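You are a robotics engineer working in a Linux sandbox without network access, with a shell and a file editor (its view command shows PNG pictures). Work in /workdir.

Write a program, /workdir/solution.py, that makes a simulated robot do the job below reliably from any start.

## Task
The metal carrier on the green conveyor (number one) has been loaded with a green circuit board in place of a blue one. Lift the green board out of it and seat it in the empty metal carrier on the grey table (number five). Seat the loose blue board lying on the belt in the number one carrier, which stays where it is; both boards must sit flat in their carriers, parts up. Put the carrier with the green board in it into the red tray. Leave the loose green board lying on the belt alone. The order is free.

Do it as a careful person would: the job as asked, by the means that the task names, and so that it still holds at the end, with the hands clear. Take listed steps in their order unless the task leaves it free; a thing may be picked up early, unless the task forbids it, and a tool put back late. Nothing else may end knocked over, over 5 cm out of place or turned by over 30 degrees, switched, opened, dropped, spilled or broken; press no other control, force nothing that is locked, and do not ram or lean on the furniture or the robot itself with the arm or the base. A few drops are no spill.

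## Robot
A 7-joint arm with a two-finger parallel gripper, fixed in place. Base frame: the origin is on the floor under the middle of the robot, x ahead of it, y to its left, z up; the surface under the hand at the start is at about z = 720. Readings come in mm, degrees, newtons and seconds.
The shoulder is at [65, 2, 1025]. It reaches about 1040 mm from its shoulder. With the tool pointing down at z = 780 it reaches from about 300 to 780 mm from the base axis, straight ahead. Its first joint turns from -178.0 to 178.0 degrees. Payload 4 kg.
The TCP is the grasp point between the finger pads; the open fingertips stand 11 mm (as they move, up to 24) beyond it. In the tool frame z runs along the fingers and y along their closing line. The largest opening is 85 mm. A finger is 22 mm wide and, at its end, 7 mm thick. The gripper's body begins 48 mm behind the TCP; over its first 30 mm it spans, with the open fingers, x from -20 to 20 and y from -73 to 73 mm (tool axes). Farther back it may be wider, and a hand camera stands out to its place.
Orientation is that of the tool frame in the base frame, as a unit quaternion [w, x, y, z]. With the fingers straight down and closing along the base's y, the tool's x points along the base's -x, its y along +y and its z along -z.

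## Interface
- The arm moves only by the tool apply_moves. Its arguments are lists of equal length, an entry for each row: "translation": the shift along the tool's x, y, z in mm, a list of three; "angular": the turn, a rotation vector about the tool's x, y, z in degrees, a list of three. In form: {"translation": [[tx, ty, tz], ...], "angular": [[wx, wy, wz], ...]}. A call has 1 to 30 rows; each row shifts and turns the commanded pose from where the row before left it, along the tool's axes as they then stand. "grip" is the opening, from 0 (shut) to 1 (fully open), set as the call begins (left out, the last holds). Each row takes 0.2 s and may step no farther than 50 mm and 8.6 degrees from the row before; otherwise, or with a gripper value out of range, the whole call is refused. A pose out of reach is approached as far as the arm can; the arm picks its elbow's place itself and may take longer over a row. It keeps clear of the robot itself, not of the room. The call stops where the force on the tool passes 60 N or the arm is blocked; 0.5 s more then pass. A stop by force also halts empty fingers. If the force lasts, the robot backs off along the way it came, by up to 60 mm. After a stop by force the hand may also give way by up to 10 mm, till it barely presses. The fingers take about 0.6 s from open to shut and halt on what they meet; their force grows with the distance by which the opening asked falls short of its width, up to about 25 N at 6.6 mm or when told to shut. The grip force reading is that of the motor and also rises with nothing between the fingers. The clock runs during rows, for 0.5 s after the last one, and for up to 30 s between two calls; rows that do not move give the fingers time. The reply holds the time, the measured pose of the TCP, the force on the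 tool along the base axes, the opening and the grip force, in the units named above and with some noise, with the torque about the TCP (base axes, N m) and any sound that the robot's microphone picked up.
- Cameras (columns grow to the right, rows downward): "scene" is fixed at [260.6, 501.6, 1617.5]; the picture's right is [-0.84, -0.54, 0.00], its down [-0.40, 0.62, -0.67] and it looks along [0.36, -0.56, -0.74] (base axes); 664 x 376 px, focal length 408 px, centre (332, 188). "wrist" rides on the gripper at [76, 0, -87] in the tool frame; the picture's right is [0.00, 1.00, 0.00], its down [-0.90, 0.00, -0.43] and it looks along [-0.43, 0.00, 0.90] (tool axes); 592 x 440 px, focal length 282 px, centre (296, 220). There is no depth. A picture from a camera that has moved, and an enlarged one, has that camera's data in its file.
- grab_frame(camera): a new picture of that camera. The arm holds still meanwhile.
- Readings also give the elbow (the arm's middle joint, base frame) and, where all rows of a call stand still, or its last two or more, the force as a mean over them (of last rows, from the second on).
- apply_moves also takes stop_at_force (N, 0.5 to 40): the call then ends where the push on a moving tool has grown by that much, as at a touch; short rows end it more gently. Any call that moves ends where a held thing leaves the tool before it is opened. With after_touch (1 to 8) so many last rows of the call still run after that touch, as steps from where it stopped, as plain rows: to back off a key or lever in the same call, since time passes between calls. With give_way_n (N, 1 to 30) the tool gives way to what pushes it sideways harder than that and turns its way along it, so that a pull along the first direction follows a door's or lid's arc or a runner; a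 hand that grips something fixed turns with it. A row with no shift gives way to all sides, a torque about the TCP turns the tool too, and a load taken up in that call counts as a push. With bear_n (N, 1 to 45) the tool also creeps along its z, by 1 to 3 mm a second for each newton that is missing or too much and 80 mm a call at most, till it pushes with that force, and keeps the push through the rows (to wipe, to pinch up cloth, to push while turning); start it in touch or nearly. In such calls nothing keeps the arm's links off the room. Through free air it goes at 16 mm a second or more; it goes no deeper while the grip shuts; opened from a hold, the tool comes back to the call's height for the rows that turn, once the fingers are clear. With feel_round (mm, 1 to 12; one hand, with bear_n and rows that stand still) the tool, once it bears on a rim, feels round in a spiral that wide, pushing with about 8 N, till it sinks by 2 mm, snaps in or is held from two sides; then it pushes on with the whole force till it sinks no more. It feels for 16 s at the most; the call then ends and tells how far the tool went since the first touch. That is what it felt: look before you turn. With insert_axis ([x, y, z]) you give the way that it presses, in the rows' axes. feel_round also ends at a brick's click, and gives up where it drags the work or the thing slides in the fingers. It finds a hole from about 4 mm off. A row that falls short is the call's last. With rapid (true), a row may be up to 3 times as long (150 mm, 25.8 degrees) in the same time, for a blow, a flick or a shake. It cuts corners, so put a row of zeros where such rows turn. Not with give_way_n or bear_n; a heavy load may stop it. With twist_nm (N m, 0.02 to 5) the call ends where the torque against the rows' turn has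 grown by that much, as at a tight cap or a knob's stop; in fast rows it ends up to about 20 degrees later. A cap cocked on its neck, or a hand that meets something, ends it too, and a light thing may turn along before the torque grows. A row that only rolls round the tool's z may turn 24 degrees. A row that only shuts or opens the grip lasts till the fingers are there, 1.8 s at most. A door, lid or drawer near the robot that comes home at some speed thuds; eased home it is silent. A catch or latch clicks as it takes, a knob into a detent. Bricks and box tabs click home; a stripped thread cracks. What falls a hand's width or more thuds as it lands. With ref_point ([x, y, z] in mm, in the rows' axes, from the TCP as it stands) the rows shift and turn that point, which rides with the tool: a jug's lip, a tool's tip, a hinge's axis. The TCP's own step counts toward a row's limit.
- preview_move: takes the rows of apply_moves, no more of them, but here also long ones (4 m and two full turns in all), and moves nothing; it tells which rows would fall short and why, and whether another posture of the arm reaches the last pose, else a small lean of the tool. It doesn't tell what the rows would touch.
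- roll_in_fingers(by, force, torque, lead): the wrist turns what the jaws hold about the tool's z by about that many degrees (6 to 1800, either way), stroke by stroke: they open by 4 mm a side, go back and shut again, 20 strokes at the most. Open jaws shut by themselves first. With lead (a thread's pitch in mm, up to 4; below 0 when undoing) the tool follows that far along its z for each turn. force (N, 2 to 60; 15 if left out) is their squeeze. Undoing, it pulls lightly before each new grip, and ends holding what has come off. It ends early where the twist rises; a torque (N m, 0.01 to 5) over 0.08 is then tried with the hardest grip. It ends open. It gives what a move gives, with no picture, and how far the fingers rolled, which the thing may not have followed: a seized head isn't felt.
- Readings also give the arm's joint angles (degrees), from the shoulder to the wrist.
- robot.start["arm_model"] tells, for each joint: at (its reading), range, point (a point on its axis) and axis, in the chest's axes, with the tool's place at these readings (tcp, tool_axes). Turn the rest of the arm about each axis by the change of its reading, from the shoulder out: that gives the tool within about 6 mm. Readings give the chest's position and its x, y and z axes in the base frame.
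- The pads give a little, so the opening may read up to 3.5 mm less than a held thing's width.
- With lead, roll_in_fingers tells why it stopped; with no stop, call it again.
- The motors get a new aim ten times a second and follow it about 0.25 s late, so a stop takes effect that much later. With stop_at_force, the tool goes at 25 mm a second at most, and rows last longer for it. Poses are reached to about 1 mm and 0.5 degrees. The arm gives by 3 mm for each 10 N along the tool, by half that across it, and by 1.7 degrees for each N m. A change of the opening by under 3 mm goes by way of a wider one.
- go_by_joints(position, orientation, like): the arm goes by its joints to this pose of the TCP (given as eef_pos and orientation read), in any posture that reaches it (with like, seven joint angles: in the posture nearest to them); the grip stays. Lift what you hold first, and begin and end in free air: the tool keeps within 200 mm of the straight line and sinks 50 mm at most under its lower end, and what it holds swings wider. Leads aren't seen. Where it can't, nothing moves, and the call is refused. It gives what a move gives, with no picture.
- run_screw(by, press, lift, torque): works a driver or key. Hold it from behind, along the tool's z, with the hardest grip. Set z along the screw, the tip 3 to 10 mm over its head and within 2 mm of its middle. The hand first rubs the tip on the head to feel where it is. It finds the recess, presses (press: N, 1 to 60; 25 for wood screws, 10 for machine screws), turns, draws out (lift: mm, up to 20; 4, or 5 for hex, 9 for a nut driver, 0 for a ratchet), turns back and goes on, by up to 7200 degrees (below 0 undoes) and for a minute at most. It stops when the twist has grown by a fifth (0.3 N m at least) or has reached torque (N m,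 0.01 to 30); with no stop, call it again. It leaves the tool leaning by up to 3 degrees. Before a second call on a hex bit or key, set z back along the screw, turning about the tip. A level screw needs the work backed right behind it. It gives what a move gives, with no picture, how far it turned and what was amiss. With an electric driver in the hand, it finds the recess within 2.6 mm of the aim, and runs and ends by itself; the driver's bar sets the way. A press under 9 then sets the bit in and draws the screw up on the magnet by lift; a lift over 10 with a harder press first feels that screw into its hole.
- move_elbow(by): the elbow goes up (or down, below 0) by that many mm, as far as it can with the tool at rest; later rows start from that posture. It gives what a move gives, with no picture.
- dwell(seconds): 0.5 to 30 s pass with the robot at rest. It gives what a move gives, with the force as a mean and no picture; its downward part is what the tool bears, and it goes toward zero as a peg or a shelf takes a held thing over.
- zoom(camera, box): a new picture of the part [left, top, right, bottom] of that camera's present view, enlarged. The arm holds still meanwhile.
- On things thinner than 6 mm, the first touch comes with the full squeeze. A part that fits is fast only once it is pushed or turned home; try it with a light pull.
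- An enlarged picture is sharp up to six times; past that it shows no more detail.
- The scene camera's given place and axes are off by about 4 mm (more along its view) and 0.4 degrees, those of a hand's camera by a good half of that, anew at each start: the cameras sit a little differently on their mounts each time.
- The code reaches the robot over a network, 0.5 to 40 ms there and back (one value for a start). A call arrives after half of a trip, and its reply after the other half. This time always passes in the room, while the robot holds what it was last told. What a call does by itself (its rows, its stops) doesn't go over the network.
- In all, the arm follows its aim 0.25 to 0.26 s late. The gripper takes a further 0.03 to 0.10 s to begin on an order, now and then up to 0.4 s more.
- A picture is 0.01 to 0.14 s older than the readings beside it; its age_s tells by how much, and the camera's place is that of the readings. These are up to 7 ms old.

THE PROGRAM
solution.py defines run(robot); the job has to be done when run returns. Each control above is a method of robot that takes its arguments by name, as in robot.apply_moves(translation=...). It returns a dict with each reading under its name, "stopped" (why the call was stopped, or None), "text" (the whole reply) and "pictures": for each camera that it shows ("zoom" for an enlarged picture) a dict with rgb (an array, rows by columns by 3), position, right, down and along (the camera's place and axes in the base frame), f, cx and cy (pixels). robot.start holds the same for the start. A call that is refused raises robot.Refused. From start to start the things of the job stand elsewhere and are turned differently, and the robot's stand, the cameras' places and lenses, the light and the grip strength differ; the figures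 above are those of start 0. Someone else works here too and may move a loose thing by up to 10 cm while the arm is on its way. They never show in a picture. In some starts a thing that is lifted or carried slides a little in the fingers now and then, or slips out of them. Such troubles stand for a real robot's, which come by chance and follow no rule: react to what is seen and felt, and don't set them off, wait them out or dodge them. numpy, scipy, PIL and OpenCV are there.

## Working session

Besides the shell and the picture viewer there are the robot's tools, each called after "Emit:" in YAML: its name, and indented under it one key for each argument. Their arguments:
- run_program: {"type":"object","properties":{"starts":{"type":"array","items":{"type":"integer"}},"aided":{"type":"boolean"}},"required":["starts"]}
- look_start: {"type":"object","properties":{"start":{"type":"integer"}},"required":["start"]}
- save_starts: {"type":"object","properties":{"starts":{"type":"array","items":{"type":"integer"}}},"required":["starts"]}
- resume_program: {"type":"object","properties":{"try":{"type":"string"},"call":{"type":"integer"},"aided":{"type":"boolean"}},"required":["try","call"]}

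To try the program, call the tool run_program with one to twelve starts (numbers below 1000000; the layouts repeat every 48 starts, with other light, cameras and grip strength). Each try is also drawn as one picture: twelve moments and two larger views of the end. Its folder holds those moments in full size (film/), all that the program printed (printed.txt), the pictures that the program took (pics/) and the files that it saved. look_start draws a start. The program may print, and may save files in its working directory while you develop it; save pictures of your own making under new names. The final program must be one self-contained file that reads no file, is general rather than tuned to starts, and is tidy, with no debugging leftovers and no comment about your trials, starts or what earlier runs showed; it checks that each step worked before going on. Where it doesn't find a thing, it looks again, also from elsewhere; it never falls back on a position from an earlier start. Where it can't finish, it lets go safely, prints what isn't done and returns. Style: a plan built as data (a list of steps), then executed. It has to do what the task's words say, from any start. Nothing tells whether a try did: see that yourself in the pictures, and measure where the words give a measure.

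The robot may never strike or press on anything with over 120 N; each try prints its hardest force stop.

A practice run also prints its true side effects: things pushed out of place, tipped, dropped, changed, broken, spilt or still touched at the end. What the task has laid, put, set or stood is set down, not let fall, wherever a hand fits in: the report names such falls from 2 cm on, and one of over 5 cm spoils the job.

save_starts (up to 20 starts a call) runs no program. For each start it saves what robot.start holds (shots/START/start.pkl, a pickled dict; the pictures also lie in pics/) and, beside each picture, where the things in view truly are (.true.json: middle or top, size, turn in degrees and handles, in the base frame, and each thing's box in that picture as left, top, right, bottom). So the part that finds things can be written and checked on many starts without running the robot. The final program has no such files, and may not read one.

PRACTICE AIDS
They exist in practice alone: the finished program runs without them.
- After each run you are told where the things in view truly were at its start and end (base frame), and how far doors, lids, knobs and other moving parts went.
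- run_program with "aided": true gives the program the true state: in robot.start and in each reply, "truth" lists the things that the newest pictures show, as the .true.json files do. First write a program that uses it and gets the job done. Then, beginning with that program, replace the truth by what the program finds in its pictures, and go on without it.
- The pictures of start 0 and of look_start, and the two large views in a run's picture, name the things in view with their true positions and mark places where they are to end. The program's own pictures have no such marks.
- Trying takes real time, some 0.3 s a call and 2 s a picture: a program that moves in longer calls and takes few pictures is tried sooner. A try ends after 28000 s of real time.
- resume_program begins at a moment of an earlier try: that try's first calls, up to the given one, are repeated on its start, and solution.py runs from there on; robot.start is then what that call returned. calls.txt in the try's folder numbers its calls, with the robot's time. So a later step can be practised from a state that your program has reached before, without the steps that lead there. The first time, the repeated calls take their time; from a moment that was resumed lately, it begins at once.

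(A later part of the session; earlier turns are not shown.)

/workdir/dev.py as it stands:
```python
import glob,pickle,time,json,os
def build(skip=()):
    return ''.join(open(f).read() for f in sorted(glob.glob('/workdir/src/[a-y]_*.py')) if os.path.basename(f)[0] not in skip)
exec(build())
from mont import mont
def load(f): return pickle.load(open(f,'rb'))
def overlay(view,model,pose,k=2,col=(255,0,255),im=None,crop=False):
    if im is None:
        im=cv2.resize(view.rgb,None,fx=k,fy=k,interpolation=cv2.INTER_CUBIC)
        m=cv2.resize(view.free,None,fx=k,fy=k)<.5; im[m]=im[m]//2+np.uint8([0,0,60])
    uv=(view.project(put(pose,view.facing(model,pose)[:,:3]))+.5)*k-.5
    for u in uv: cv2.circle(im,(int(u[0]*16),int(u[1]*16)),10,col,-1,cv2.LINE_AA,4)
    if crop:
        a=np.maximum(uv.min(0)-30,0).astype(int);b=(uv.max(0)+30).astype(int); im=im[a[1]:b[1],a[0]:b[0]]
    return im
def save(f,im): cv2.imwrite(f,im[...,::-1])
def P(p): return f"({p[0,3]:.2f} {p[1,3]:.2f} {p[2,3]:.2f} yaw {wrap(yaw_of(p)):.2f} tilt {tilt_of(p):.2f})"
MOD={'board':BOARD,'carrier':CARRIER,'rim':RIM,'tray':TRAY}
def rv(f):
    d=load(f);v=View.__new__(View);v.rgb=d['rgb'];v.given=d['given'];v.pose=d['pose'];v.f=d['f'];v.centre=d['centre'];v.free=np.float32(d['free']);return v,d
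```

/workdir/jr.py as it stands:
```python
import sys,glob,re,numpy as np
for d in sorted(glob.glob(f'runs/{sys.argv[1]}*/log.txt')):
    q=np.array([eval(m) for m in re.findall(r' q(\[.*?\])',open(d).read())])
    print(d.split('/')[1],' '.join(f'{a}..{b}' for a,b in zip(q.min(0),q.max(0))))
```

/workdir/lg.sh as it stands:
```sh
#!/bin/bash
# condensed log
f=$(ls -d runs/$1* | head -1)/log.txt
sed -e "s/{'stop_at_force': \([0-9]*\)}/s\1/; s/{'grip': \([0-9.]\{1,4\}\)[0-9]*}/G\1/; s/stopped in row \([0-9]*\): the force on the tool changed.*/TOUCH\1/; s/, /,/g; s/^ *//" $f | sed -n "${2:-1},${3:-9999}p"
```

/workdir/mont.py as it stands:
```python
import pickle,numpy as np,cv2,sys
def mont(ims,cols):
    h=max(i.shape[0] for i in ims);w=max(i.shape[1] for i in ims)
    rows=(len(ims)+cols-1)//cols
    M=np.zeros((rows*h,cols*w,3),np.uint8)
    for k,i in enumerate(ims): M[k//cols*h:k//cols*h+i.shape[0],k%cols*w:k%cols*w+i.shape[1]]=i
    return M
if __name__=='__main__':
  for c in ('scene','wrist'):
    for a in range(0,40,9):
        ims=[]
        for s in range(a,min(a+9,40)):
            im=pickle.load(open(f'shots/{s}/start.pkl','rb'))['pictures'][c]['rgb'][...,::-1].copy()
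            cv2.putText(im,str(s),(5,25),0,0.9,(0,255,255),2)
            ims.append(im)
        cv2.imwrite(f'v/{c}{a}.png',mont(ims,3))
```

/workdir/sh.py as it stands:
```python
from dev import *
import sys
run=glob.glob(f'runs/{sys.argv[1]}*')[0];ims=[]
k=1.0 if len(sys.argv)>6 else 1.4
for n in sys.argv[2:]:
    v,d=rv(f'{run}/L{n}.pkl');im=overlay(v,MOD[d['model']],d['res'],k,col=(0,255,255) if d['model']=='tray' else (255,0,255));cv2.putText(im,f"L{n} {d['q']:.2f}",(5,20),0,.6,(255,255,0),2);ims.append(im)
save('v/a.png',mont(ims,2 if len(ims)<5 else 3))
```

Emit:
run_program:
  starts: [6,16,17,18,19,21,22,23,24,25]

```text
start 6: the program ran to its end; ended at 225 s after 122 calls; force stops 0; side effects: none; picture: runs/016_start6/film.png
truly, at the start (base frame, mm): circuit board middle [853.0, -154.0, 878.0], turned -90.0 degrees; seat of the number five carrier top [446.0, -5.0, 743.0], turned -66.0 degrees; circuit board middle [847.0, 253.0, 857.0], turned 149.0 degrees; seat of the number one carrier top [853.0, -154.0, 873.0], turned -90.0 degrees; number five board carrier middle [446.0, -5.0, 733.0], turned -66.0 degrees; reject tray top [476.0, -308.0, 723.0], turned 147.0 degrees; black stop button middle [500.0, 130.0, 779.0], slid to -0.0 (shut 0.0, open 5.0); left switch lead middle [674.0, 67.0, 853.0]; green start button middle [500.0, 190.0, 779.0], slid to -0.0 (shut 0.0, open 5.0); red emergency stop middle [595.0, 135.0, 799.0], slid to 0.0 (shut 0.0, open 8.0); left cylinder cable middle [682.0, 109.0, 851.0]; station selector middle [500.0, 255.0, 784.0], turned to 60.0 degrees (shut 0.0, open 120.0); left fibre loop middle [689.0, 11.0, 830.0]; left near clamp jaw middle [739.0, 85.0, 870.0], slid to 0.3 (shut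 0.0, open 60.0); left second amplifier lead middle [691.0, -67.0, 846.0]; speed dial middle [500.0, 325.0, 784.0], turned to 60.0 degrees (shut 0.0, open 120.0)
truly, at the end (base frame, mm): circuit board middle [475.0, -309.0, 752.0], turned -133.0 degrees; seat of the number five carrier top [475.0, -309.0, 747.0], turned -133.0 degrees; circuit board middle [852.0, -154.0, 878.0], turned 90.0 degrees; seat of the number one carrier top [852.0, -154.0, 873.0], turned -90.0 degrees; number five board carrier middle [475.0, -309.0, 737.0], turned -133.0 degrees; reject tray top [476.0, -308.0, 723.0], turned 147.0 degrees; number one board carrier middle [852.0, -154.0, 863.0], turned -90.0 degrees; left far clamp jaw middle [938.0, -72.0, 870.0], slid to 0.0 (shut 0.0, open 55.0); left second amplifier lead middle [691.0, -67.0, 846.0]; right amplifier lead middle [686.0, -257.0, 814.0]; left near clamp jaw middle [739.0, 85.0, 870.0], slid to 0.3 (shut 0.0, open 60.0); right near clamp jaw middle [739.0, -415.0, 870.0], slid to 0.3 (shut 0.0, open 60.0); right cylinder cable middle [682.0, -391.0, 851.0]; right switch lead middle [674.0, -433.0, 853.0]; circuit board middle [832.0, -481.0, 857.0], turned -82.0 degrees; red emergency stop middle [595.0, 135.0, 799.0], slid to 0.0 (shut 0.0, open 8.0)
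truly, parts that move: black stop button slides from 0 (shut) to 5 (open) mm: -0 at the start, -0 to -0 on the way, -0 at the end; green start button slides from 0 (shut) to 5 (open) mm: -0 at the start, -0 to -0 on the way, -0 at the end; red emergency stop slides from 0 (shut) to 8 (open) mm: 0 at the start, 0 to 0 on the way, 0 at the end; station selector turns from 0 (shut) to 120 (open) degrees: 60 at the start, 60 to 60 on the way, 60 at the end; left near clamp jaw slides from 0 (shut) to 60 (open) mm: 0.3 at the start, 0.3 to 0.3 on the way, 0.3 at the end; speed dial turns from 0 (shut) to 120 (open) degrees: 60 at the start, 60 to 60 on the way, 60 at the end; right near clamp jaw slides from 0 (shut) to 60 (open) mm: 0.3 at the start, 0.3 to 0.3 on the way, 0.3 at the end; left far clamp jaw slides from 0 (shut) to 55 (open) mm: 0 at the start, 0 to 0 on the way, 0 at the end

start 16: the program ran to its end; ended at 338 s after 188 calls; force stops 0; side effects: none; picture: runs/016_start16/film.png
truly, at the start (base frame, mm): circuit board middle [853.0, -13.0, 878.0], turned -90.0 degrees; seat of the number five carrier top [523.0, 337.0, 743.0], turned 176.0 degrees; circuit board middle [829.0, 242.0, 857.0], turned -84.0 degrees; seat of the number one carrier top [853.0, -13.0, 873.0], turned -90.0 degrees; number five board carrier middle [523.0, 337.0, 733.0], turned 176.0 degrees; reject tray top [452.0, -57.0, 723.0], turned -15.0 degrees
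truly, at the end (base frame, mm): circuit board middle [452.0, -57.0, 752.0], turned -115.0 degrees; seat of the number five carrier top [452.0, -57.0, 747.0], turned 65.0 degrees; circuit board middle [853.0, -13.0, 878.0], turned -90.0 degrees; seat of the number one carrier top [853.0, -13.0, 873.0], turned -90.0 degrees; number five board carrier middle [452.0, -57.0, 737.0], turned 65.0 degrees; reject tray top [452.0, -57.0, 723.0], turned -15.0 degrees; number one board carrier middle [853.0, -13.0, 863.0], turned -90.0 degrees; right near clamp jaw middle [739.0, -65.0, 870.0], slid to 0.3 (shut 0.0, open 60.0); right cylinder cable middle [682.0, -41.0, 851.0]; right switch lead middle [674.0, -83.0, 853.0]; right fibre loop middle [690.0, -140.0, 829.0]; right amplifier lead middle [686.0, 93.0, 814.0]; right far clamp jaw middle [938.0, -222.0, 870.0], slid to 0.0 (shut 0.0, open 55.0); left far clamp jaw middle [939.0, 278.0, 870.0], slid to 0.0 (shut 0.0, open 55.0); circuit board middle [832.0, -340.0, 857.0], turned -82.0 degrees
truly, parts that move: black stop button slides from 0 (shut) to 5 (open) mm: -0 at the start, -0 to -0 on the way, -0 at the end; green start button slides from 0 (shut) to 5 (open) mm: -0 at the start, -0 to -0 on the way, -0 at the end; red emergency stop slides from 0 (shut) to 8 (open) mm: 0 at the start, 0 to 0 on the way, 0 at the end; station selector turns from 0 (shut) to 120 (open) degrees: 60 at the start, 60 to 60 on the way, 60 at the end; right near clamp jaw slides from 0 (shut) to 60 (open) mm: 0.3 at the start, 0.3 to 0.3 on the way, 0.3 at the end; left far clamp jaw slides from 0 (shut) to 55 (open) mm: 0 at the start, 0 to 0 on the way, 0 at the end; right far clamp jaw slides from 0 (shut) to 55 (open) mm: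 0 at the start, 0 to 0 on the way, 0 at the end; left near clamp jaw slides from 0 (shut) to 60 (open) mm: 0.3 at the start, 0.3 to 0.3 on the way, 0.3 at the end
  did not work: the green board slipped out of the fingers
  given up: no better place for carrier five can be reached
  did not work: the blue board slipped out of the fingers
  did not work: the blue board slipped out of the fingers

start 17: the program ran to its end; ended at 290 s after 158 calls; force stops 0; side effects: none; picture: runs/016_start17/film.png
truly, at the start (base frame, mm): circuit board middle [853.0, -208.0, 878.0], turned -90.0 degrees; seat of the number five carrier top [462.0, -20.0, 743.0], turned 49.0 degrees; circuit board middle [878.0, 22.0, 857.0], turned 6.0 degrees; seat of the number one carrier top [853.0, -208.0, 873.0], turned -90.0 degrees; number five board carrier middle [462.0, -20.0, 733.0], turned 49.0 degrees; reject tray top [445.0, -281.0, 723.0], turned -91.0 degrees; left switch lead middle [674.0, 67.0, 853.0]; left cylinder cable middle [682.0, 109.0, 851.0]; black stop button middle [500.0, 130.0, 779.0], slid to -0.0 (shut 0.0, open 5.0); red emergency stop middle [595.0, 135.0, 799.0], slid to 0.0 (shut 0.0, open 8.0); left fibre loop middle [689.0, 11.0, 830.0]; left near clamp jaw middle [739.0, 85.0, 870.0], slid to 0.3 (shut 0.0, open 60.0); green start button middle [500.0, 190.0, 779.0], slid to -0.0 (shut 0.0, open 5.0); left second amplifier lead middle [691.0, -67.0, 846.0]; station selector middle [500.0, 255.0, 784.0], turned to 60.0 degrees (shut 0.0, open 120.0); left amplifier lead middle [686.0, 243.0, 814.0]
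truly, at the end (base frame, mm): circuit board middle [446.0, -282.0, 752.0], turned 169.0 degrees; seat of the number five carrier top [446.0, -283.0, 747.0], turned -11.0 degrees; circuit board middle [852.0, -207.0, 878.0], turned 90.0 degrees; seat of the number one carrier top [851.0, -206.0, 873.0], turned -90.0 degrees; number five board carrier middle [446.0, -283.0, 737.0], turned -11.0 degrees; reject tray top [445.0, -281.0, 723.0], turned -91.0 degrees; number one board carrier middle [851.0, -206.0, 863.0], turned -90.0 degrees; left far clamp jaw middle [938.0, -72.0, 870.0], slid to 0.0 (shut 0.0, open 55.0); left second amplifier lead middle [691.0, -67.0, 846.0]; right amplifier lead middle [686.0, -257.0, 814.0]; right near clamp jaw middle [739.0, -415.0, 870.0], slid to 0.3 (shut 0.0, open 60.0); right cylinder cable middle [682.0, -391.0, 851.0]; right switch lead middle [674.0, -433.0, 853.0]; left near clamp jaw middle [739.0, 85.0, 870.0], slid to 0.3 (shut 0.0, open 60.0); left switch lead middle [674.0, 67.0, 853.0]; left cylinder cable middle [682.0, 109.0, 851.0]
truly, parts that move: black stop button slides from 0 (shut) to 5 (open) mm: -0 at the start, -0 to -0 on the way, -0 at the end; red emergency stop slides from 0 (shut) to 8 (open) mm: 0 at the start, 0 to 0 on the way, 0 at the end; left near clamp jaw slides from 0 (shut) to 60 (open) mm: 0.3 at the start, 0.3 to 0.3 on the way, 0.3 at the end; green start button slides from 0 (shut) to 5 (open) mm: -0 at the start, -0 to -0 on the way, -0 at the end; station selector turns from 0 (shut) to 120 (open) degrees: 60 at the start, 60 to 60 on the way, 60 at the end; right near clamp jaw slides from 0 (shut) to 60 (open) mm: 0.3 at the start, 0.3 to 0.3 on the way, 0.3 at the end;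 left far clamp jaw slides from 0 (shut) to 55 (open) mm: 0 at the start, 0 to 0 on the way, 0 at the end; right far clamp jaw slides from 0 (shut) to 55 (open) mm: 0 at the start, 0 to 0 on the way, 0 at the end
  did not work: carrier five has moved

start 18: the program ran to its end; ended at 191 s after 99 calls; force stops 0; side effects: none; picture: runs/016_start18/film.png
truly, at the start (base frame, mm): circuit board middle [853.0, -153.0, 878.0], turned -90.0 degrees; seat of the number five carrier top [473.0, -49.0, 743.0], turned 160.0 degrees; circuit board middle [891.0, 138.0, 857.0], turned -93.0 degrees; seat of the number one carrier top [853.0, -153.0, 873.0], turned -90.0 degrees; number five board carrier middle [473.0, -49.0, 733.0], turned 160.0 degrees; reject tray top [449.0, -371.0, 723.0], turned 34.0 degrees; reject tray middle [449.0, -371.0, 737.0], turned 34.0 degrees; right switch lead middle [674.0, -333.0, 853.0]; right cylinder cable middle [682.0, -291.0, 851.0]; right fibre loop middle [690.0, -390.0, 829.0]
truly, at the end (base frame, mm): circuit board middle [450.0, -371.0, 752.0], turned -65.0 degrees; seat of the number five carrier top [449.0, -372.0, 747.0], turned 115.0 degrees; circuit board middle [852.0, -151.0, 878.0], turned -90.0 degrees; seat of the number one carrier top [852.0, -150.0, 873.0], turned -90.0 degrees; number five board carrier middle [449.0, -372.0, 737.0], turned 115.0 degrees; reject tray top [449.0, -371.0, 723.0], turned 34.0 degrees; number one board carrier middle [852.0, -150.0, 863.0], turned -90.0 degrees; right near clamp jaw middle [739.0, -315.0, 870.0], slid to 0.3 (shut 0.0, open 60.0); right amplifier lead middle [686.0, -157.0, 814.0]; left far clamp jaw middle [938.0, 28.0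, 870.0], slid to 0.0 (shut 0.0, open 55.0); right cylinder cable middle [682.0, -291.0, 851.0]; left second amplifier lead middle [691.0, 33.0, 846.0]; right switch lead middle [674.0, -333.0, 853.0]; circuit board middle [832.0, -480.0, 857.0], turned -82.0 degrees; left near clamp jaw middle [739.0, 185.0, 870.0], slid to 0.3 (shut 0.0, open 60.0); right far clamp jaw middle [938.0, -472.0, 870.0], slid to 0.0 (shut 0.0, open 55.0)
truly, parts that move: black stop button slides from 0 (shut) to 5 (open) mm: -0 at the start, -0 to -0 on the way, -0 at the end; red emergency stop slides from 0 (shut) to 8 (open) mm: 0 at the start, 0 to 0 on the way, 0 at the end; left near clamp jaw slides from 0 (shut) to 60 (open) mm: 0.3 at the start, 0.3 to 0.3 on the way, 0.3 at the end; green start button slides from 0 (shut) to 5 (open) mm: -0 at the start, -0 to -0 on the way, -0 at the end; right near clamp jaw slides from 0 (shut) to 60 (open) mm: 0.3 at the start, 0.3 to 0.3 on the way, 0.3 at the end; left far clamp jaw slides from 0 (shut) to 55 (open) mm: 0 at the start, 0 to 0 on the way, 0 at the end; right far clamp jaw slides from 0 (shut) to 55 (open) mm: 0 at the start, 0 to 0 on the way, 0 at the end

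start 19: the program ran to its end; ended at 221 s after 118 calls; force stops 0; side effects: none; picture: runs/016_start19/film.png
truly, at the start (base frame, mm): circuit board middle [853.0, -177.0, 878.0], turned -90.0 degrees; seat of the number five carrier top [521.0, -91.0, 743.0], turned -56.0 degrees; circuit board middle [883.0, 107.0, 857.0], turned 8.0 degrees; seat of the number one carrier top [853.0, -177.0, 873.0], turned -90.0 degrees; number five board carrier middle [521.0, -91.0, 733.0], turned -56.0 degrees; reject tray top [489.0, -367.0, 723.0], turned -162.0 degrees
truly, at the end (base frame, mm): circuit board middle [489.0, -367.0, 752.0], turned -82.0 degrees; seat of the number five carrier top [490.0, -367.0, 747.0], turned -82.0 degrees; circuit board middle [851.0, -178.0, 878.0], turned 90.0 degrees; seat of the number one carrier top [852.0, -179.0, 873.0], turned -90.0 degrees; number five board carrier middle [490.0, -367.0, 737.0], turned -82.0 degrees; reject tray top [489.0, -367.0, 723.0], turned -162.0 degrees; number one board carrier middle [852.0, -179.0, 863.0], turned -90.0 degrees; left far clamp jaw middle [938.0, -72.0, 870.0], slid to 0.0 (shut 0.0, open 55.0); left second amplifier lead middle [691.0, -67.0, 846.0]; right amplifier lead middle [686.0, -257.0, 814.0]; right near clamp jaw middle [739.0, -415.0, 870.0], slid to 0.3 (shut 0.0, open 60.0); left near clamp jaw middle [739.0, 85.0, 870.0], slid to 0.3 (shut 0.0, open 60.0); right cylinder cable middle [682.0, -391.0, 851.0]; left switch lead middle [674.0, 67.0, 853.0]; right switch lead middle [674.0, -433.0, 853.0]; left cylinder cable middle [682.0, 109.0, 851.0]
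truly, parts that move: black stop button slides from 0 (shut) to 5 (open) mm: -0 at the start, -0 to -0 on the way, -0 at the end; red emergency stop slides from 0 (shut) to 8 (open) mm: 0 at the start, 0 to 0 on the way, 0 at the end; left near clamp jaw slides from 0 (shut) to 60 (open) mm: 0.3 at the start, 0.3 to 0.3 on the way, 0.3 at the end; green start button slides from 0 (shut) to 5 (open) mm: -0 at the start, -0 to -0 on the way, -0 at the end; station selector turns from 0 (shut) to 120 (open) degrees: 60 at the start, 60 to 60 on the way, 60 at the end; right near clamp jaw slides from 0 (shut) to 60 (open) mm: 0.3 at the start, 0.3 to 0.3 on the way, 0.3 at the end; left far clamp jaw slides from 0 (shut) to 55 (open) mm: 0 at the start, 0 to 0 on the way, 0 at the end; right far clamp jaw slides from 0 (shut) to 55 (open) mm: 0 at the start, 0 to 0 on the way, 0 at the end

start 21: the program ran to its end; ended at 249 s after 131 calls; force stops 0; side effects: none; picture: runs/016_start21/film.png
truly, at the start (base frame, mm): circuit board middle [853.0, -57.0, 878.0], turned -90.0 degrees; seat of the number five carrier top [483.0, -93.0, 743.0], turned 7.0 degrees; circuit board middle [869.0, 237.0, 857.0], turned 156.0 degrees; seat of the number one carrier top [853.0, -57.0, 873.0], turned -90.0 degrees; number five board carrier middle [483.0, -93.0, 733.0], turned 7.0 degrees; reject tray top [452.0, -325.0, 723.0], turned 123.0 degrees
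truly, at the end (base frame, mm): circuit board middle [422.0, -63.0, 740.0], turned 7.0 degrees; circuit board middle [853.0, -56.0, 878.0], turned 90.0 degrees; seat of the number one carrier top [852.0, -55.0, 873.0], turned -90.0 degrees; number five board carrier middle [483.0, -93.0, 733.0], turned 7.0 degrees; reject tray top [452.0, -325.0, 723.0], turned 123.0 degrees; number one board carrier middle [852.0, -55.0, 863.0], turned -90.0 degrees; left far clamp jaw middle [938.0, 28.0, 870.0], slid to 0.0 (shut 0.0, open 55.0); left second amplifier lead middle [691.0, 33.0, 846.0]; right amplifier lead middle [686.0, -157.0, 814.0]; left near clamp jaw middle [739.0, 185.0, 870.0], slid to 0.3 (shut 0.0, open 60.0); right near clamp jaw middle [739.0, -315.0, 870.0], slid to 0.3 (shut 0.0, open 60.0); right cylinder cable middle [682.0, -291.0, 851.0]; right switch lead middle [674.0, -333.0, 853.0]; circuit board middle [832.0, -384.0, 857.0], turned -82.0 degrees; red emergency stop middle [595.0, 235.0, 799.0], slid to 0.0 (shut 0.0, open 8.0)
truly, parts that move: black stop button slides from 0 (shut) to 5 (open) mm: -0 at the start, -0 to -0 on the way, -0 at the end; green start button slides from 0 (shut) to 5 (open) mm: -0 at the start, -0 to -0 on the way, -0 at the end; red emergency stop slides from 0 (shut) to 8 (open) mm: 0 at the start, 0 to 0 on the way, 0 at the end; left near clamp jaw slides from 0 (shut) to 60 (open) mm: 0.3 at the start, 0.3 to 0.3 on the way, 0.3 at the end; right near clamp jaw slides from 0 (shut) to 60 (open) mm: 0.3 at the start, 0.3 to 0.3 on the way, 0.3 at the end; left far clamp jaw slides from 0 (shut) to 55 (open) mm: 0 at the start, 0 to 0 on the way, 0 at the end; right far clamp jaw slides from 0 (shut) to 55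 (open) mm: 0 at the start, 0 to 0 on the way, 0 at the end; station selector turns from 0 (shut) to 120 (open) degrees: 60 at the start, 60 to 60 on the way, 60 at the end
  did not work: the green board slipped out of the fingers
  did not work: the green board slipped out of the fingers
  did not work: the green board slipped out of the fingers
  given up: no better place for carrier five can be reached
  given up: no better place for the green board can be reached
  did not work: no way to take the green board
  did not work: no way to take the green board
  did not work: no way to take the green board
  did not work: no way to take the green board
  did not work: no way to take the green board
  did not work: no way to take the green board
  did not work: no way to take the green board
  did not work: no way to take the green board
  did not work: no way to take the green board
  did not work: the arm fell short
NOT DONE: seat the green board in carrier five
NOT DONE: put carrier five into the red tray
NOT DONE: inspect the work

start 22: the program ran to its end; ended at 197 s after 107 calls; force stops 0; side effects: none; picture: runs/016_start22/film.png
truly, at the start (base frame, mm): circuit board middle [853.0, -240.0, 878.0], turned -90.0 degrees; seat of the number five carrier top [474.0, -171.0, 743.0], turned -164.0 degrees; circuit board middle [891.0, 85.0, 857.0], turned 130.0 degrees; seat of the number one carrier top [853.0, -240.0, 873.0], turned -90.0 degrees; number five board carrier middle [474.0, -171.0, 733.0], turned -164.0 degrees; reject tray top [447.0, -509.0, 723.0], turned -140.0 degrees; left switch lead middle [674.0, 67.0, 853.0]; black stop button middle [500.0, 130.0, 779.0], slid to -0.0 (shut 0.0, open 5.0); left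 cylinder cable middle [682.0, 109.0, 851.0]; red emergency stop middle [595.0, 135.0, 799.0], slid to 0.0 (shut 0.0, open 8.0); green start button middle [500.0, 190.0, 779.0], slid to -0.0 (shut 0.0, open 5.0); left fibre loop middle [689.0, 11.0, 830.0]; left near clamp jaw middle [739.0, 85.0, 870.0], slid to 0.3 (shut 0.0, open 60.0); left second amplifier lead middle [691.0, -67.0, 846.0]; station selector middle [500.0, 255.0, 784.0], turned to 60.0 degrees (shut 0.0, open 120.0); left amplifier lead middle [686.0, 243.0, 814.0]
truly, at the end (base frame, mm): circuit board middle [447.0, -510.0, 752.0], turned 120.0 degrees; seat of the number five carrier top [447.0, -510.0, 747.0], turned 120.0 degrees; circuit board middle [853.0, -240.0, 878.0], turned 90.0 degrees; seat of the number one carrier top [852.0, -240.0, 873.0], turned -90.0 degrees; number five board carrier middle [447.0, -510.0, 737.0], turned 120.0 degrees; number one board carrier middle [852.0, -240.0, 863.0], turned -90.0 degrees; left far clamp jaw middle [938.0, -72.0, 870.0], slid to 0.0 (shut 0.0, open 55.0); right amplifier lead middle [686.0, -257.0, 814.0]; right near clamp jaw middle [739.0, -415.0, 870.0], slid to 0.3 (shut 0.0, open 60.0); left second amplifier lead middle [691.0, -67.0, 846.0]; right switch lead middle [674.0, -433.0, 853.0]; right fibre loop middle [690.0, -490.0, 829.0]; left near clamp jaw middle [739.0, 85.0, 870.0], slid to 0.3 (shut 0.0, open 60.0); left switch lead middle [674.0, 67.0, 853.0]; circuit board middle [832.0, -567.0, 857.0], turned -82.0 degrees; right far clamp jaw middle [938.0, -572.0, 870.0], slid to 0.0 (shut 0.0, open 55.0)
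truly, parts that move: black stop button slides from 0 (shut) to 5 (open) mm: -0 at the start, -0 to -0 on the way, -0 at the end; red emergency stop slides from 0 (shut) to 8 (open) mm: 0 at the start, 0 to 0 on the way, 0 at the end; green start button slides from 0 (shut) to 5 (open) mm: -0 at the start, -0 to -0 on the way, -0 at the end; left near clamp jaw slides from 0 (shut) to 60 (open) mm: 0.3 at the start, 0.3 to 0.3 on the way, 0.3 at the end; station selector turns from 0 (shut) to 120 (open) degrees: 60 at the start, 60 to 60 on the way, 60 at the end; right near clamp jaw slides from 0 (shut) to 60 (open) mm: 0.3 at the start, 0.3 to 0.3 on the way, 0.3 at the end; left far clamp jaw slides from 0 (shut) to 55 (open) mm: 0 at the start, 0 to 0 on the way, 0 at the end; right far clamp jaw slides from 0 (shut) to 55 (open) mm: 0 at the start, 0 to 0 on the way, 0 at the end

start 23: the program ran to its end; ended at 219 s after 117 calls; force stops 0; side effects: none; picture: runs/016_start23/film.png
truly, at the start (base frame, mm): circuit board middle [853.0, -149.0, 878.0], turned -90.0 degrees; seat of the number five carrier top [487.0, 118.0, 743.0], turned -136.0 degrees; circuit board middle [817.0, -5.0, 857.0], turned 4.0 degrees; seat of the number one carrier top [853.0, -149.0, 873.0], turned -90.0 degrees; number five board carrier middle [487.0, 118.0, 733.0], turned -136.0 degrees; reject tray top [513.0, -129.0, 723.0], turned -92.0 degrees
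truly, at the end (base frame, mm): circuit board middle [514.0, -129.0, 752.0], turned -12.0 degrees; seat of the number five carrier top [514.0, -129.0, 747.0], turned -12.0 degrees; circuit board middle [853.0, -149.0, 878.0], turned 90.0 degrees; seat of the number one carrier top [852.0, -149.0, 873.0], turned -90.0 degrees; number five board carrier middle [514.0, -129.0, 737.0], turned -12.0 degrees; reject tray top [513.0, -129.0, 723.0], turned -92.0 degrees; number one board carrier middle [852.0, -149.0, 863.0], turned -90.0 degrees; right near clamp jaw middle [739.0, -165.0, 870.0], slid to 0.3 (shut 0.0, open 60.0); right cylinder cable middle [682.0, -141.0, 851.0]; right switch lead middle [674.0, -183.0, 853.0]; right far clamp jaw middle [938.0, -322.0, 870.0], slid to 0.0 (shut 0.0, open 55.0); right amplifier lead middle [686.0, -7.0, 814.0]; right second amplifier lead middle [692.0, -334.0, 822.0]; circuit board middle [832.0, -476.0, 857.0], turned -82.0 degrees; reject tray middle [513.0, -129.0, 737.0], turned -92.0 degrees
truly, parts that move: black stop button slides from 0 (shut) to 5 (open) mm: -0 at the start, -0 to -0 on the way, -0 at the end; right near clamp jaw slides from 0 (shut) to 60 (open) mm: 0.3 at the start, 0.3 to 0.3 on the way, 0.3 at the end; left far clamp jaw slides from 0 (shut) to 55 (open) mm: 0 at the start, 0 to 0 on the way, 0 at the end; right far clamp jaw slides from 0 (shut) to 55 (open) mm: 0 at the start, 0 to 0 on the way, 0 at the end; left near clamp jaw slides from 0 (shut) to 60 (open) mm: 0.3 at the start, 0.3 to 0.3 on the way, 0.3 at the end; red emergency stop slides from 0 (shut) to 8 (open) mm: 0 at the start, 0 to 0 on the way, 0 at the end; green start button slides from 0 (shut) to 5 (open) mm: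 -0 at the start, -0 to -0 on the way, -0 at the end; station selector turns from 0 (shut) to 120 (open) degrees: 60 at the start, 60 to 60 on the way, 60 at the end

start 24: the program ran to its end; ended at 237 s after 125 calls; force stops 0; side effects: none; picture: runs/016_start24/film.png
truly, at the start (base frame, mm): circuit board middle [853.0, -255.0, 878.0], turned -90.0 degrees; seat of the number five carrier top [469.0, -56.0, 743.0], turned 119.0 degrees; circuit board middle [876.0, 115.0, 857.0], turned -79.0 degrees; seat of the number one carrier top [853.0, -255.0, 873.0], turned -90.0 degrees; number five board carrier middle [469.0, -56.0, 733.0], turned 119.0 degrees; reject tray top [448.0, -311.0, 723.0], turned 148.0 degrees; speed dial middle [500.0, 325.0, 784.0], turned to 60.0 degrees (shut 0.0, open 120.0); station selector middle [500.0, 255.0, 784.0], turned to 60.0 degrees (shut 0.0, open 120.0); direction switch middle [500.0, 395.0, 784.0], turned to 90.0 degrees (shut 0.0, open 90.0); green start button middle [500.0, 190.0, 779.0], slid to -0.0 (shut 0.0, open 5.0); main switch middle [500.0, 465.0, 784.0], turned to 90.0 degrees (shut 0.0, open 90.0); black stop button middle [500.0, 130.0, 779.0], slid to -0.0 (shut 0.0, open 5.0); red emergency stop middle [595.0, 135.0, 799.0], slid to 0.0 (shut 0.0, open 8.0); left amplifier lead middle [686.0, 243.0, 814.0]; blue spot switch middle [595.0, 465.0, 784.0], turned to 90.0 degrees (shut 0.0, open 90.0); left cylinder cable middle [682.0, 109.0, 851.0]
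truly, at the end (base frame, mm): circuit board middle [448.0, -311.0, 752.0], turned -132.0 degrees; seat of the number five carrier top [448.0, -311.0, 747.0], turned 48.0 degrees; circuit board middle [851.0, -255.0, 878.0], turned -90.0 degrees; seat of the number one carrier top [850.0, -254.0, 873.0], turned -90.0 degrees; number five board carrier middle [448.0, -311.0, 737.0], turned 48.0 degrees; reject tray top [448.0, -311.0, 723.0], turned 148.0 degrees; number one board carrier middle [850.0, -254.0, 863.0], turned -90.0 degrees; right near clamp jaw middle [739.0, -415.0, 870.0], slid to 0.3 (shut 0.0, open 60.0); right amplifier lead middle [686.0, -257.0, 814.0]; left far clamp jaw middle [938.0, -72.0, 870.0], slid to 0.0 (shut 0.0, open 55.0); left second amplifier lead middle [691.0, -67.0, 846.0]; right switch lead middle [674.0, -433.0, 853.0]; right fibre loop middle [690.0, -490.0, 829.0]; left near clamp jaw middle [739.0, 85.0, 870.0], slid to 0.3 (shut 0.0, open 60.0); circuit board middle [832.0, -582.0, 857.0], turned -82.0 degrees; right far clamp jaw middle [938.0, -572.0, 870.0], slid to 0.0 (shut 0.0, open 55.0)
truly, parts that move: speed dial turns from 0 (shut) to 120 (open) degrees: 60 at the start, 60 to 60 on the way, 60 at the end; station selector turns from 0 (shut) to 120 (open) degrees: 60 at the start, 60 to 60 on the way, 60 at the end; direction switch turns from 0 (shut) to 90 (open) degrees: 90 at the start, 90 to 90 on the way, 90 at the end; green start button slides from 0 (shut) to 5 (open) mm: -0 at the start, -0 to -0 on the way, -0 at the end; main switch turns from 0 (shut) to 90 (open) degrees: 90 at the start, 90 to 90 on the way, 90 at the end; black stop button slides from 0 (shut) to 5 (open) mm: -0 at the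 start, -0 to -0 on the way, -0 at the end; red emergency stop slides from 0 (shut) to 8 (open) mm: 0 at the start, 0 to 0 on the way, 0 at the end; blue spot switch turns from 0 (shut) to 90 (open) degrees: 90 at the start, 90 to 90 on the way, 90 at the end

start 25: the program ran to its end; ended at 215 s after 116 calls; force stops 0; side effects: none; picture: runs/016_start25/film.png
truly, at the start (base frame, mm): circuit board middle [853.0, -84.0, 878.0], turned -90.0 degrees; seat of the number five carrier top [468.0, 168.0, 743.0], turned 162.0 degrees; circuit board middle [792.0, 259.0, 857.0], turned -160.0 degrees; seat of the number one carrier top [853.0, -84.0, 873.0], turned -90.0 degrees; number five board carrier middle [468.0, 168.0, 733.0], turned 162.0 degrees; reject tray top [493.0, -92.0, 723.0], turned -158.0 degrees; right switch lead middle [674.0, -133.0, 853.0]
truly, at the end (base frame, mm): circuit board middle [493.0, -93.0, 752.0], turned -57.0 degrees; circuit board middle [851.0, -82.0, 878.0], turned 90.0 degrees; seat of the number one carrier top [852.0, -81.0, 873.0], turned -90.0 degrees; number five board carrier middle [493.0, -93.0, 737.0], turned 123.0 degrees; number one board carrier middle [852.0, -81.0, 863.0], turned -90.0 degrees; right near clamp jaw middle [739.0, -115.0, 870.0], slid to 0.3 (shut 0.0, open 60.0); right cylinder cable middle [682.0, -91.0, 851.0]; right switch lead middle [674.0, -133.0, 853.0]; right far clamp jaw middle [938.0, -272.0, 870.0], slid to 0.0 (shut 0.0, open 55.0); right amplifier lead middle [686.0, 43.0, 814.0]; right second amplifier lead middle [692.0, -284.0, 822.0]; left far clamp jaw middle [939.0, 228.0, 870.0], slid to 0.0 (shut 0.0, open 55.0); circuit board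 middle [832.0, -411.0, 857.0], turned -82.0 degrees; reject tray middle [493.0, -92.0, 737.0], turned -158.0 degrees
truly, parts that move: right near clamp jaw slides from 0 (shut) to 60 (open) mm: 0.3 at the start, 0.3 to 0.3 on the way, 0.3 at the end; left far clamp jaw slides from 0 (shut) to 55 (open) mm: 0 at the start, 0 to 0 on the way, 0 at the end; right far clamp jaw slides from 0 (shut) to 55 (open) mm: 0 at the start, 0 to 0 on the way, 0 at the end; left near clamp jaw slides from 0 (shut) to 60 (open) mm: 0.3 at the start, 0.3 to 0.3 on the way, 0.3 at the end; black stop button slides from 0 (shut) to 5 (open) mm: -0 at the start, -0 to -0 on the way, -0 at the end; red emergency stop slides from 0 (shut) to 8 (open) mm: 0 at the start, 0 to 0 on the way, 0 at the end; green start button slides from 0 (shut) to 5 (open) mm: -0 at the start, -0 to -0 on the way, -0 at the end
```

```bash
cd /workdir && ./lg.sh 016_start21 | grep -v '^sweep' | sed 's/ q\[.*\] / /' | cut -c1-130 | grep -v ' s5 \| G0\.\| G1\.' | sed -n '16,92p'
```

```text
L6 board q0.74 (853.8 -56.8 870.8 y-90.1 t0.1) from (853.5 -58.5 873.0 y-90.1 t0.0) s2.8
#17 t50 n12  [817.1,-55.8,957.5] F[-1.0,0.4,1.6] g85.0  
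L7 board q0.78 (853.6 -57.4 870.8 y-90.1 t0.1) from (853.5 -58.5 873.0 y-90.1 t0.0) s3.1
#19 t53 n12  [828.1,-32.7,957.2] F[-0.3,-0.8,-0.8] g85.0  
L8 board q0.75 (853.5 -57.7 870.9 y-90.1 t0.1) from (853.5 -58.5 873.0 y-90.1 t0.0) s2.8
seat the green board in carrier five
PICK green w54 m1.00 at (853.1 -57.1 873.0 y-90.1 t0.0) tips 3.0 tool (851.4 -57.6 899.3 y179.9 t25.0)
#22 t58 n13  [824.1,-57.3,957.9] F[0.5,0.3,0.1] g85.0  
L9 board q0.79 (853.3 -57.2 873.0 y-90.1 t0.1) from (853.1 -57.1 873.0 y-90.1 t0.0) s3.2
#25 t61 n5  [852.5,-58.3,935.7] F[0.3,-0.8,0.3] g68.2  
#29 t68 n7  [851.7,-57.9,909.1] F[0.0,1.2,-0.5] g53.6  
#30 t72 n30  [553.7,-58.2,948.8] F[0.6,0.9,-0.1] g0.0 stopped in row 16: the held thing left the tool; the command heard: thud
#31 t74 n8  [553.8,-58.6,978.9] F[-0.5,-0.5,0.5] g0.0  
did not work: the green board slipped out of the fingers
find what has slipped
#33 t79 n11  [527.6,-58.2,806.9] F[0.8,0.2,-0.6] g84.8  
L10 board q0.04 (555.4 -70.7 719.5 y-97.1 t6.4) from (555.8 -57.4 721.0 y-89.9 t0.0) s3.2
PRINT q0.74 (515.7 34.0 721.0 y57.6 t0.0)
seat the green board in carrier five
PICK green w54 m1.00 at (515.6 34.0 721.0 y57.7 t0.0) tips 1.5 tool (514.4 35.4 745.8 y147.7 t25.0)
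#36 t83 n10  [489.8,51.1,806.4] F[0.4,-0.4,0.6] g84.8  
L11 board q0.77 (515.5 33.6 721.5 y57.7 t0.1) from (515.6 34.0 721.0 y57.7 t0.0) s3.2
#39 t86 n5  [513.6,35.3,782.2] F[0.0,0.4,-0.3] g67.9  
#43 t93 n7  [514.5,35.2,755.5] F[-1.2,0.9,-0.4] g53.7  
#44 t95 n15  [492.7,22.6,796.6] F[0.2,0.1,0.1] g0.1 stopped in row 7: the held thing left the tool; the commande 
#45 t97 n8  [493.3,22.9,826.2] F[0.3,-1.0,0.0] g0.1  
did not work: the green board slipped out of the fingers
find what has slipped
#47 t100 n5  [470.8,41.8,806.5] F[0.3,-0.9,0.0] g85.1  
L12 board q0.09 (494.3 18.2 723.9 y56.7 t2.2) from (493.8 21.3 721.0 y48.9 t0.0) s3.3
PRINT q0.78 (515.9 34.5 721.5 y58.0 t0.0)
seat the green board in carrier five
PICK green w54 m1.00 at (516.0 34.5 721.0 y58.0 t0.0) tips 1.5 tool (514.8 35.9 745.8 y148.0 t25.0)
#50 t103 n5  [490.4,51.4,806.5] F[-0.5,-0.3,-0.7] g85.1  
L13 board q0.81 (516.0 34.4 721.3 y58.1 t0.1) from (516.0 34.5 721.0 y58.0 t0.0) s3.2
#53 t106 n5  [515.8,35.3,782.5] F[0.4,-0.7,1.1] g68.1  
#57 t113 n7  [514.5,35.8,755.6] F[-0.1,-0.6,-0.8] g53.5  
#58 t117 n15  [398.5,-32.2,789.9] F[-0.4,0.3,0.4] g53.5  
L14 carrier q0.79 (482.9 -93.5 719.6 y7.2 t0.2) from (482.8 -93.7 720.0 y7.3 t0.0) s2.9
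#60 t119 n8  [482.1,-91.5,793.6] F[0.1,0.3,0.0] g0.0 stopped in row 8: the held thing left the tool; the commande 
#61 t121 n8  [482.2,-91.5,824.0] F[-0.5,-0.4,0.5] g0.0  
did not work: the green board slipped out of the fingers
find what has slipped
#63 t124 n5  [478.6,-63.1,805.6] F[-0.8,-0.1,0.3] g84.7  
L15 board q0.16 (484.8 -93.9 723.8 y7.0 t4.0) from (481.5 -93.6 721.0 y7.1 t0.0) s3.3
PRINT q0.72 (425.2 -62.3 735.5 y7.2 t29.3)
make room round carrier five
given up: no better place for carrier five can be reached
lay the green board ready
given up: no better place for the green board can be reached
seat the green board in carrier five
#65 t139 n7  [416.3,-32.6,819.5] F[-0.4,0.4,0.5] g84.7  
L16 board q0.72 (425.1 -62.5 735.2 y7.2 t29.2) from (425.2 -62.3 735.5 y7.2 t29.3) s3.0
did not work: no way to take the green board
seat the green board in carrier five
#67 t141 n4  [416.3,-31.6,819.5] F[1.0,0.2,-0.4] g84.7  
L17 board q0.71 (425.3 -62.5 735.3 y7.2 t29.3) from (425.1 -62.5 735.2 y7.2 t29.2) s3.1
did not work: no way to take the green board
seat the green board in carrier five
#69 t142 n4  [417.2,-32.7,819.5] F[-0.1,-0.1,-1.0] g84.7  
L18 board q0.76 (425.2 -62.5 735.3 y7.2 t29.3) from (425.3 -62.5 735.3 y7.2 t29.3) s3.1
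did not work: no way to take the green board
seat the green board in carrier five
#71 t144 n4  [417.2,-32.7,819.5] F[-0.4,0.0,-0.2] g84.7  
L19 board q0.77 (425.2 -62.5 735.3 y7.2 t29.3) from (425.2 -62.5 735.3 y7.2 t29.3) s3.1
did not work: no way to take the green board
seat the green board in carrier five
#73 t145 n4  [417.4,-31.9,819.5] F[0.4,-0.6,0.1] g84.7  
L20 board q0.72 (425.2 -62.2 735.2 y7.2 t29.2) from (425.2 -62.5 735.3 y7.2 t29.3) s3.0
did not work: no way to take the green board
seat the green board in carrier five
#75 t147 n4  [417.4,-32.0,819.5] F[0.5,0.3,0.1] g84.7  
L21 board q0.70 (425.2 -62.3 735.3 y7.2 t29.2) from (425.2 -62.2 735.2 y7.2 t29.2) s3.0
did not work: no way to take the green board
seat the green board in carrier five
#77 t148 n4  [416.5,-32.4,819.5] F[0.0,0.3,0.2] g84.7  
L22 board q0.76 (425.1 -62.4 735.3 y7.2 t29.2) from (425.2 -62.3 735.3 y7.2 t29.2) s3.0
```

```bash
cd /workdir && python3 sh.py 016_start21 15 16 && ./lg.sh 016_start21 | grep -v '^sweep' | cut -c1-150 | grep -B6 -A6 'fell short' | head -30; ./lg.sh 016_start16 | grep -B5 -A3 'given up' | cut -c1-130
```

```text
did not work: no way to take the green board
seat the blue board in carrier one
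PICK blue w54 m0.41 at (869.4 235.9 851.0 y155.5 t0.0) tips 1.5 tool (856.2 208.1 874.8 y-114.5 t45.0)
#83 t153 n3 G1.0 [417.7,-31.7,819.4] F[-0.9,0.0,-0.1] g84.7 q[30,32,18,123,-150,-33,58]  
#84 t160 n30  [779.8,151.1,948.1] F[-0.3,-0.2,-0.6] g84.7 q[-29,78,-98,73,-96,-59,176]  out of reach,approached as far as the arm can: row 30 (row 30:
#85 t161 n11  [780.8,153.2,948.3] F[0.5,-0.5,-0.2] g84.7 q[-27,84,-107,73,-88,-66,176]  out of reach,approached as far as the arm can: row 1 (row 1: j
did not work: the arm fell short
ease the arm
#86 t162 n10  [780.1,153.5,965.9] F[0.3,-0.5,0.0] g84.7 q[-27,82,-108,72,-89,-67,176]  out of reach,approached as far as the arm can: row 3 (row 3: jo
#87 t171 n0  [465.9,-1.1,1070.3] F[-0.5,0.0,0.1] g84.7 q[44,12,55,93,-11,75,12]  
lay the blue board ready
PICK blue w6 m0.45 at (869.4 235.9 851.0 y155.5 t0.0) tips 3.4 tool (851.1 200.1 881.5 y155.5 t30.0)
#88 t175 n3 G1.0 [466.0,-1.1,1070.1] F[0.5,0.8,-0.6] g84.7 q[44,12,55,93,-11,75,12]  
L20 board q0.05 (502.2 273.5 717.5 y1.1 t8.2) from (494.8 261.0 721.0 y0.1 t0.0) s3.2
PRINT q0.80 (439.6 312.9 735.6 y-0.2 t29.3)
#63 t123 n8  [436.3,283.0,821.9] F[0.1,0.0,0.3] g85.2 q[24,35,3,114,-53,33,114]  
L21 board q0.78 (439.6 312.8 735.6 y-0.3 t29.2) from (439.6 312.9 735.6 y-0.2 t29.3) s3.1
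make room round carrier five
given up: no better place for carrier five can be reached
lay the green board ready
PICK green w6 m0.80 at (439.6 312.8 735.6 y-0.3 t29.2) tips 3.4 tool (418.0 353.0 758.6 y179.7 t54.2)
#65 t140 n3 G1.0 [436.3,283.1,822.0] F[-0.7,-0.4,0.8] g85.2 q[24,35,3,114,-53,33,114]  
```

View /workdir/v/a.png

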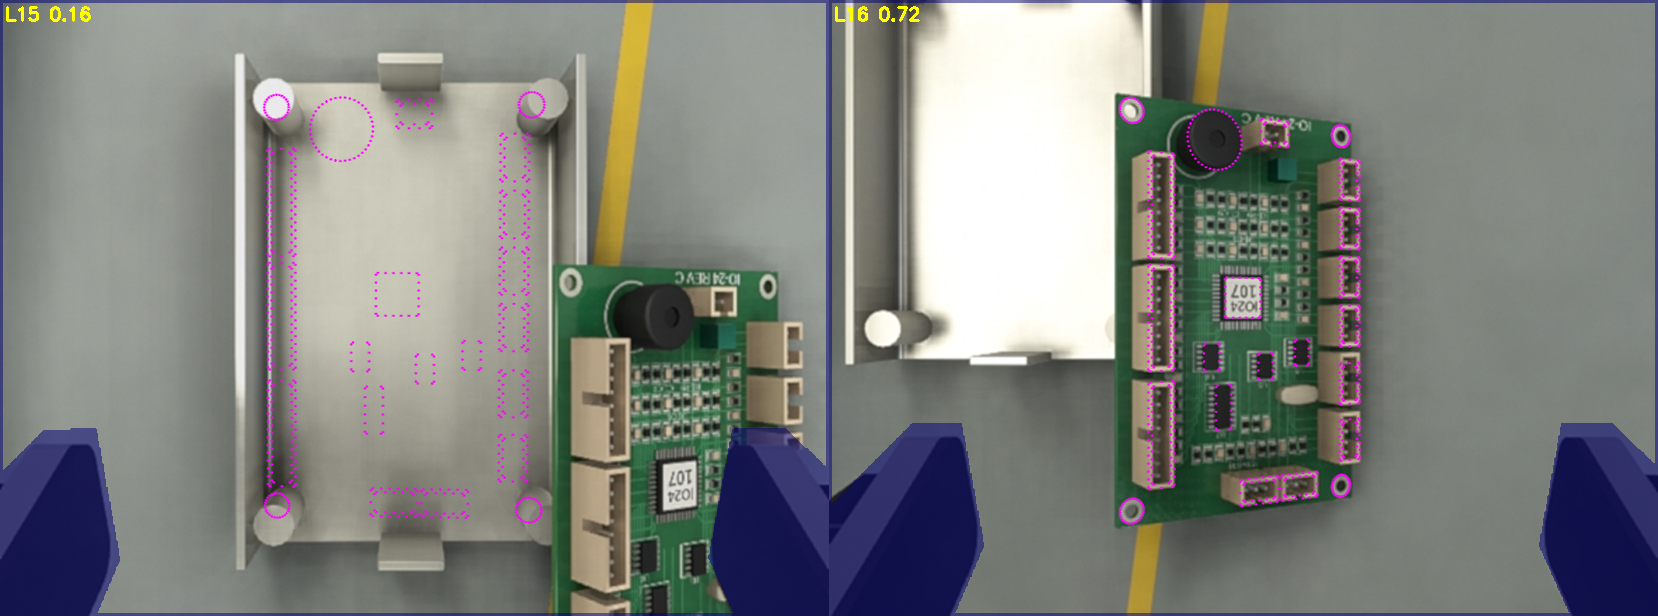

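```bash
cd /workdir && cat t3.py; cat dev.py | head -30; nproc; python3 jr.py 016 2>/dev/null | head -12
```

```text
from dev import *
import lines,sys
for s in map(int,sys.argv[1:]):
    o,a=lines.frame(s);D=lines.things(s);L=Layout(flat(*o,0,a),{})
    for n,z in (('green',873),('blue',851),('five',720),('tray',720)): L.poses[n]=flat(*D[n][0][:2],z,D[n][1])
    L.poses['one']=L.poses['green']@shift(z=-23)
    def G(c):
        if not c.grip: return '0'
        t=c.grip.tool;return f"{c.score:.2f}/w{c.grip.width}L{tilt_of(t):.0f}m{c.grip.merit:.2f}"
    t=time.time();f=L.handiness('five');out=f"{s} five {f:.2f}"
    if f<HANDY:
        c=L.choose('five',L.takes('five',BY_WALLS+BY_ONE_WALL),L.handy_spots('five'));out+=f" -> {G(c)}"
        if c.grip: out+=f" d{apart(c.target,L.poses['five']):.0f}";L.poses['five']=c.target
    c=L.choose('green',L.takes('green',BY_ROWS),L.seats('green'));out+=f" seat {G(c)}"
    L.poses['green']=c.target
    c=L.choose('five',L.takes('five',BY_WALLS),L.tray_places('five'));out+=f" tray {G(c)}"
    if c.grip: e=inv(L.poses['tray'])@c.target;out+=f" {e[0,3]:.0f},{e[1,3]:.0f},{yaw_of(e)%180:.0f}"
    f=L.handiness('blue');out+=f" | blue {f:.2f}"
    if f<HANDY:
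        c=L.choose('blue',L.takes('blue',ANY_BOARD_GRIP),L.handy_spots('blue'));out+=f" -> {G(c)}"
        if c.grip: out+=f" d{apart(c.target,L.poses['blue']):.0f} t{wrap(yaw_of(c.target)-yaw_of(L.poses['blue'])):.0f}";L.poses['blue']=c.target
    out+=f" seat {G(L.choose('blue',L.takes('blue',BY_ROWS),L.seats('blue')))} {time.time()-t:.1f}s"
    print(out,flush=True)
import glob,pickle,time,json,os
def build(skip=()):
    return ''.join(open(f).read() for f in sorted(glob.glob('/workdir/src/[a-y]_*.py')) if os.path.basename(f)[0] not in skip)
exec(build())
from mont import mont
def load(f): return pickle.load(open(f,'rb'))
def overlay(view,model,pose,k=2,col=(255,0,255),im=None,crop=False):
    if im is None:
        im=cv2.resize(view.rgb,None,fx=k,fy=k,interpolation=cv2.INTER_CUBIC)
        m=cv2.resize(view.free,None,fx=k,fy=k)<.5; im[m]=im[m]//2+np.uint8([0,0,60])
    uv=(view.project(put(pose,view.facing(model,pose)[:,:3]))+.5)*k-.5
    for u in uv: cv2.circle(im,(int(u[0]*16),int(u[1]*16)),10,col,-1,cv2.LINE_AA,4)
    if crop:
        a=np.maximum(uv.min(0)-30,0).astype(int);b=(uv.max(0)+30).astype(int); im=im[a[1]:b[1],a[0]:b[0]]
    return im
def save(f,im): cv2.imwrite(f,im[...,::-1])
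def P(p): return f"({p[0,3]:.2f} {p[1,3]:.2f} {p[2,3]:.2f} yaw {wrap(yaw_of(p)):.2f} tilt {tilt_of(p):.2f})"
MOD={'board':BOARD,'carrier':CARRIER,'rim':RIM,'tray':TRAY}
def rv(f):
    d=load(f);v=View.__new__(View);v.rgb=d['rgb'];v.given=d['given'];v.pose=d['pose'];v.f=d['f'];v.centre=d['centre'];v.free=np.float32(d['free']);return v,d
2
016_start16 -4..120 15..78 -4..87 38..129 -176..2 -7..104 -32..146
016_start17 -19..84 13..68 31..83 28..129 -90..-13 20..90 -48..87
016_start18 -44..43 1..68 15..65 34..128 -106..0 16..84 -153..146
016_start19 -44..32 13..70 0..65 26..120 -71..-13 12..82 -36..125
016_start21 -29..136 -18..84 -108..88 25..128 -152..19 -67..101 -53..176
016_start22 -28..58 13..79 30..83 28..123 -82..-13 31..93 -85..70
016_start23 -27..81 12..68 -26..73 34..128 -58..6 1..99 -48..137
016_start24 -40..47 13..67 -8..65 23..127 -87..6 7..102 -37..144
016_start25 -16..84 2..70 -3..114 29..128 -76..0 -1..101 -161..136
016_start6 -30..34 14..68 -3..66 30..124 -79..-14 10..82 -34..141
```

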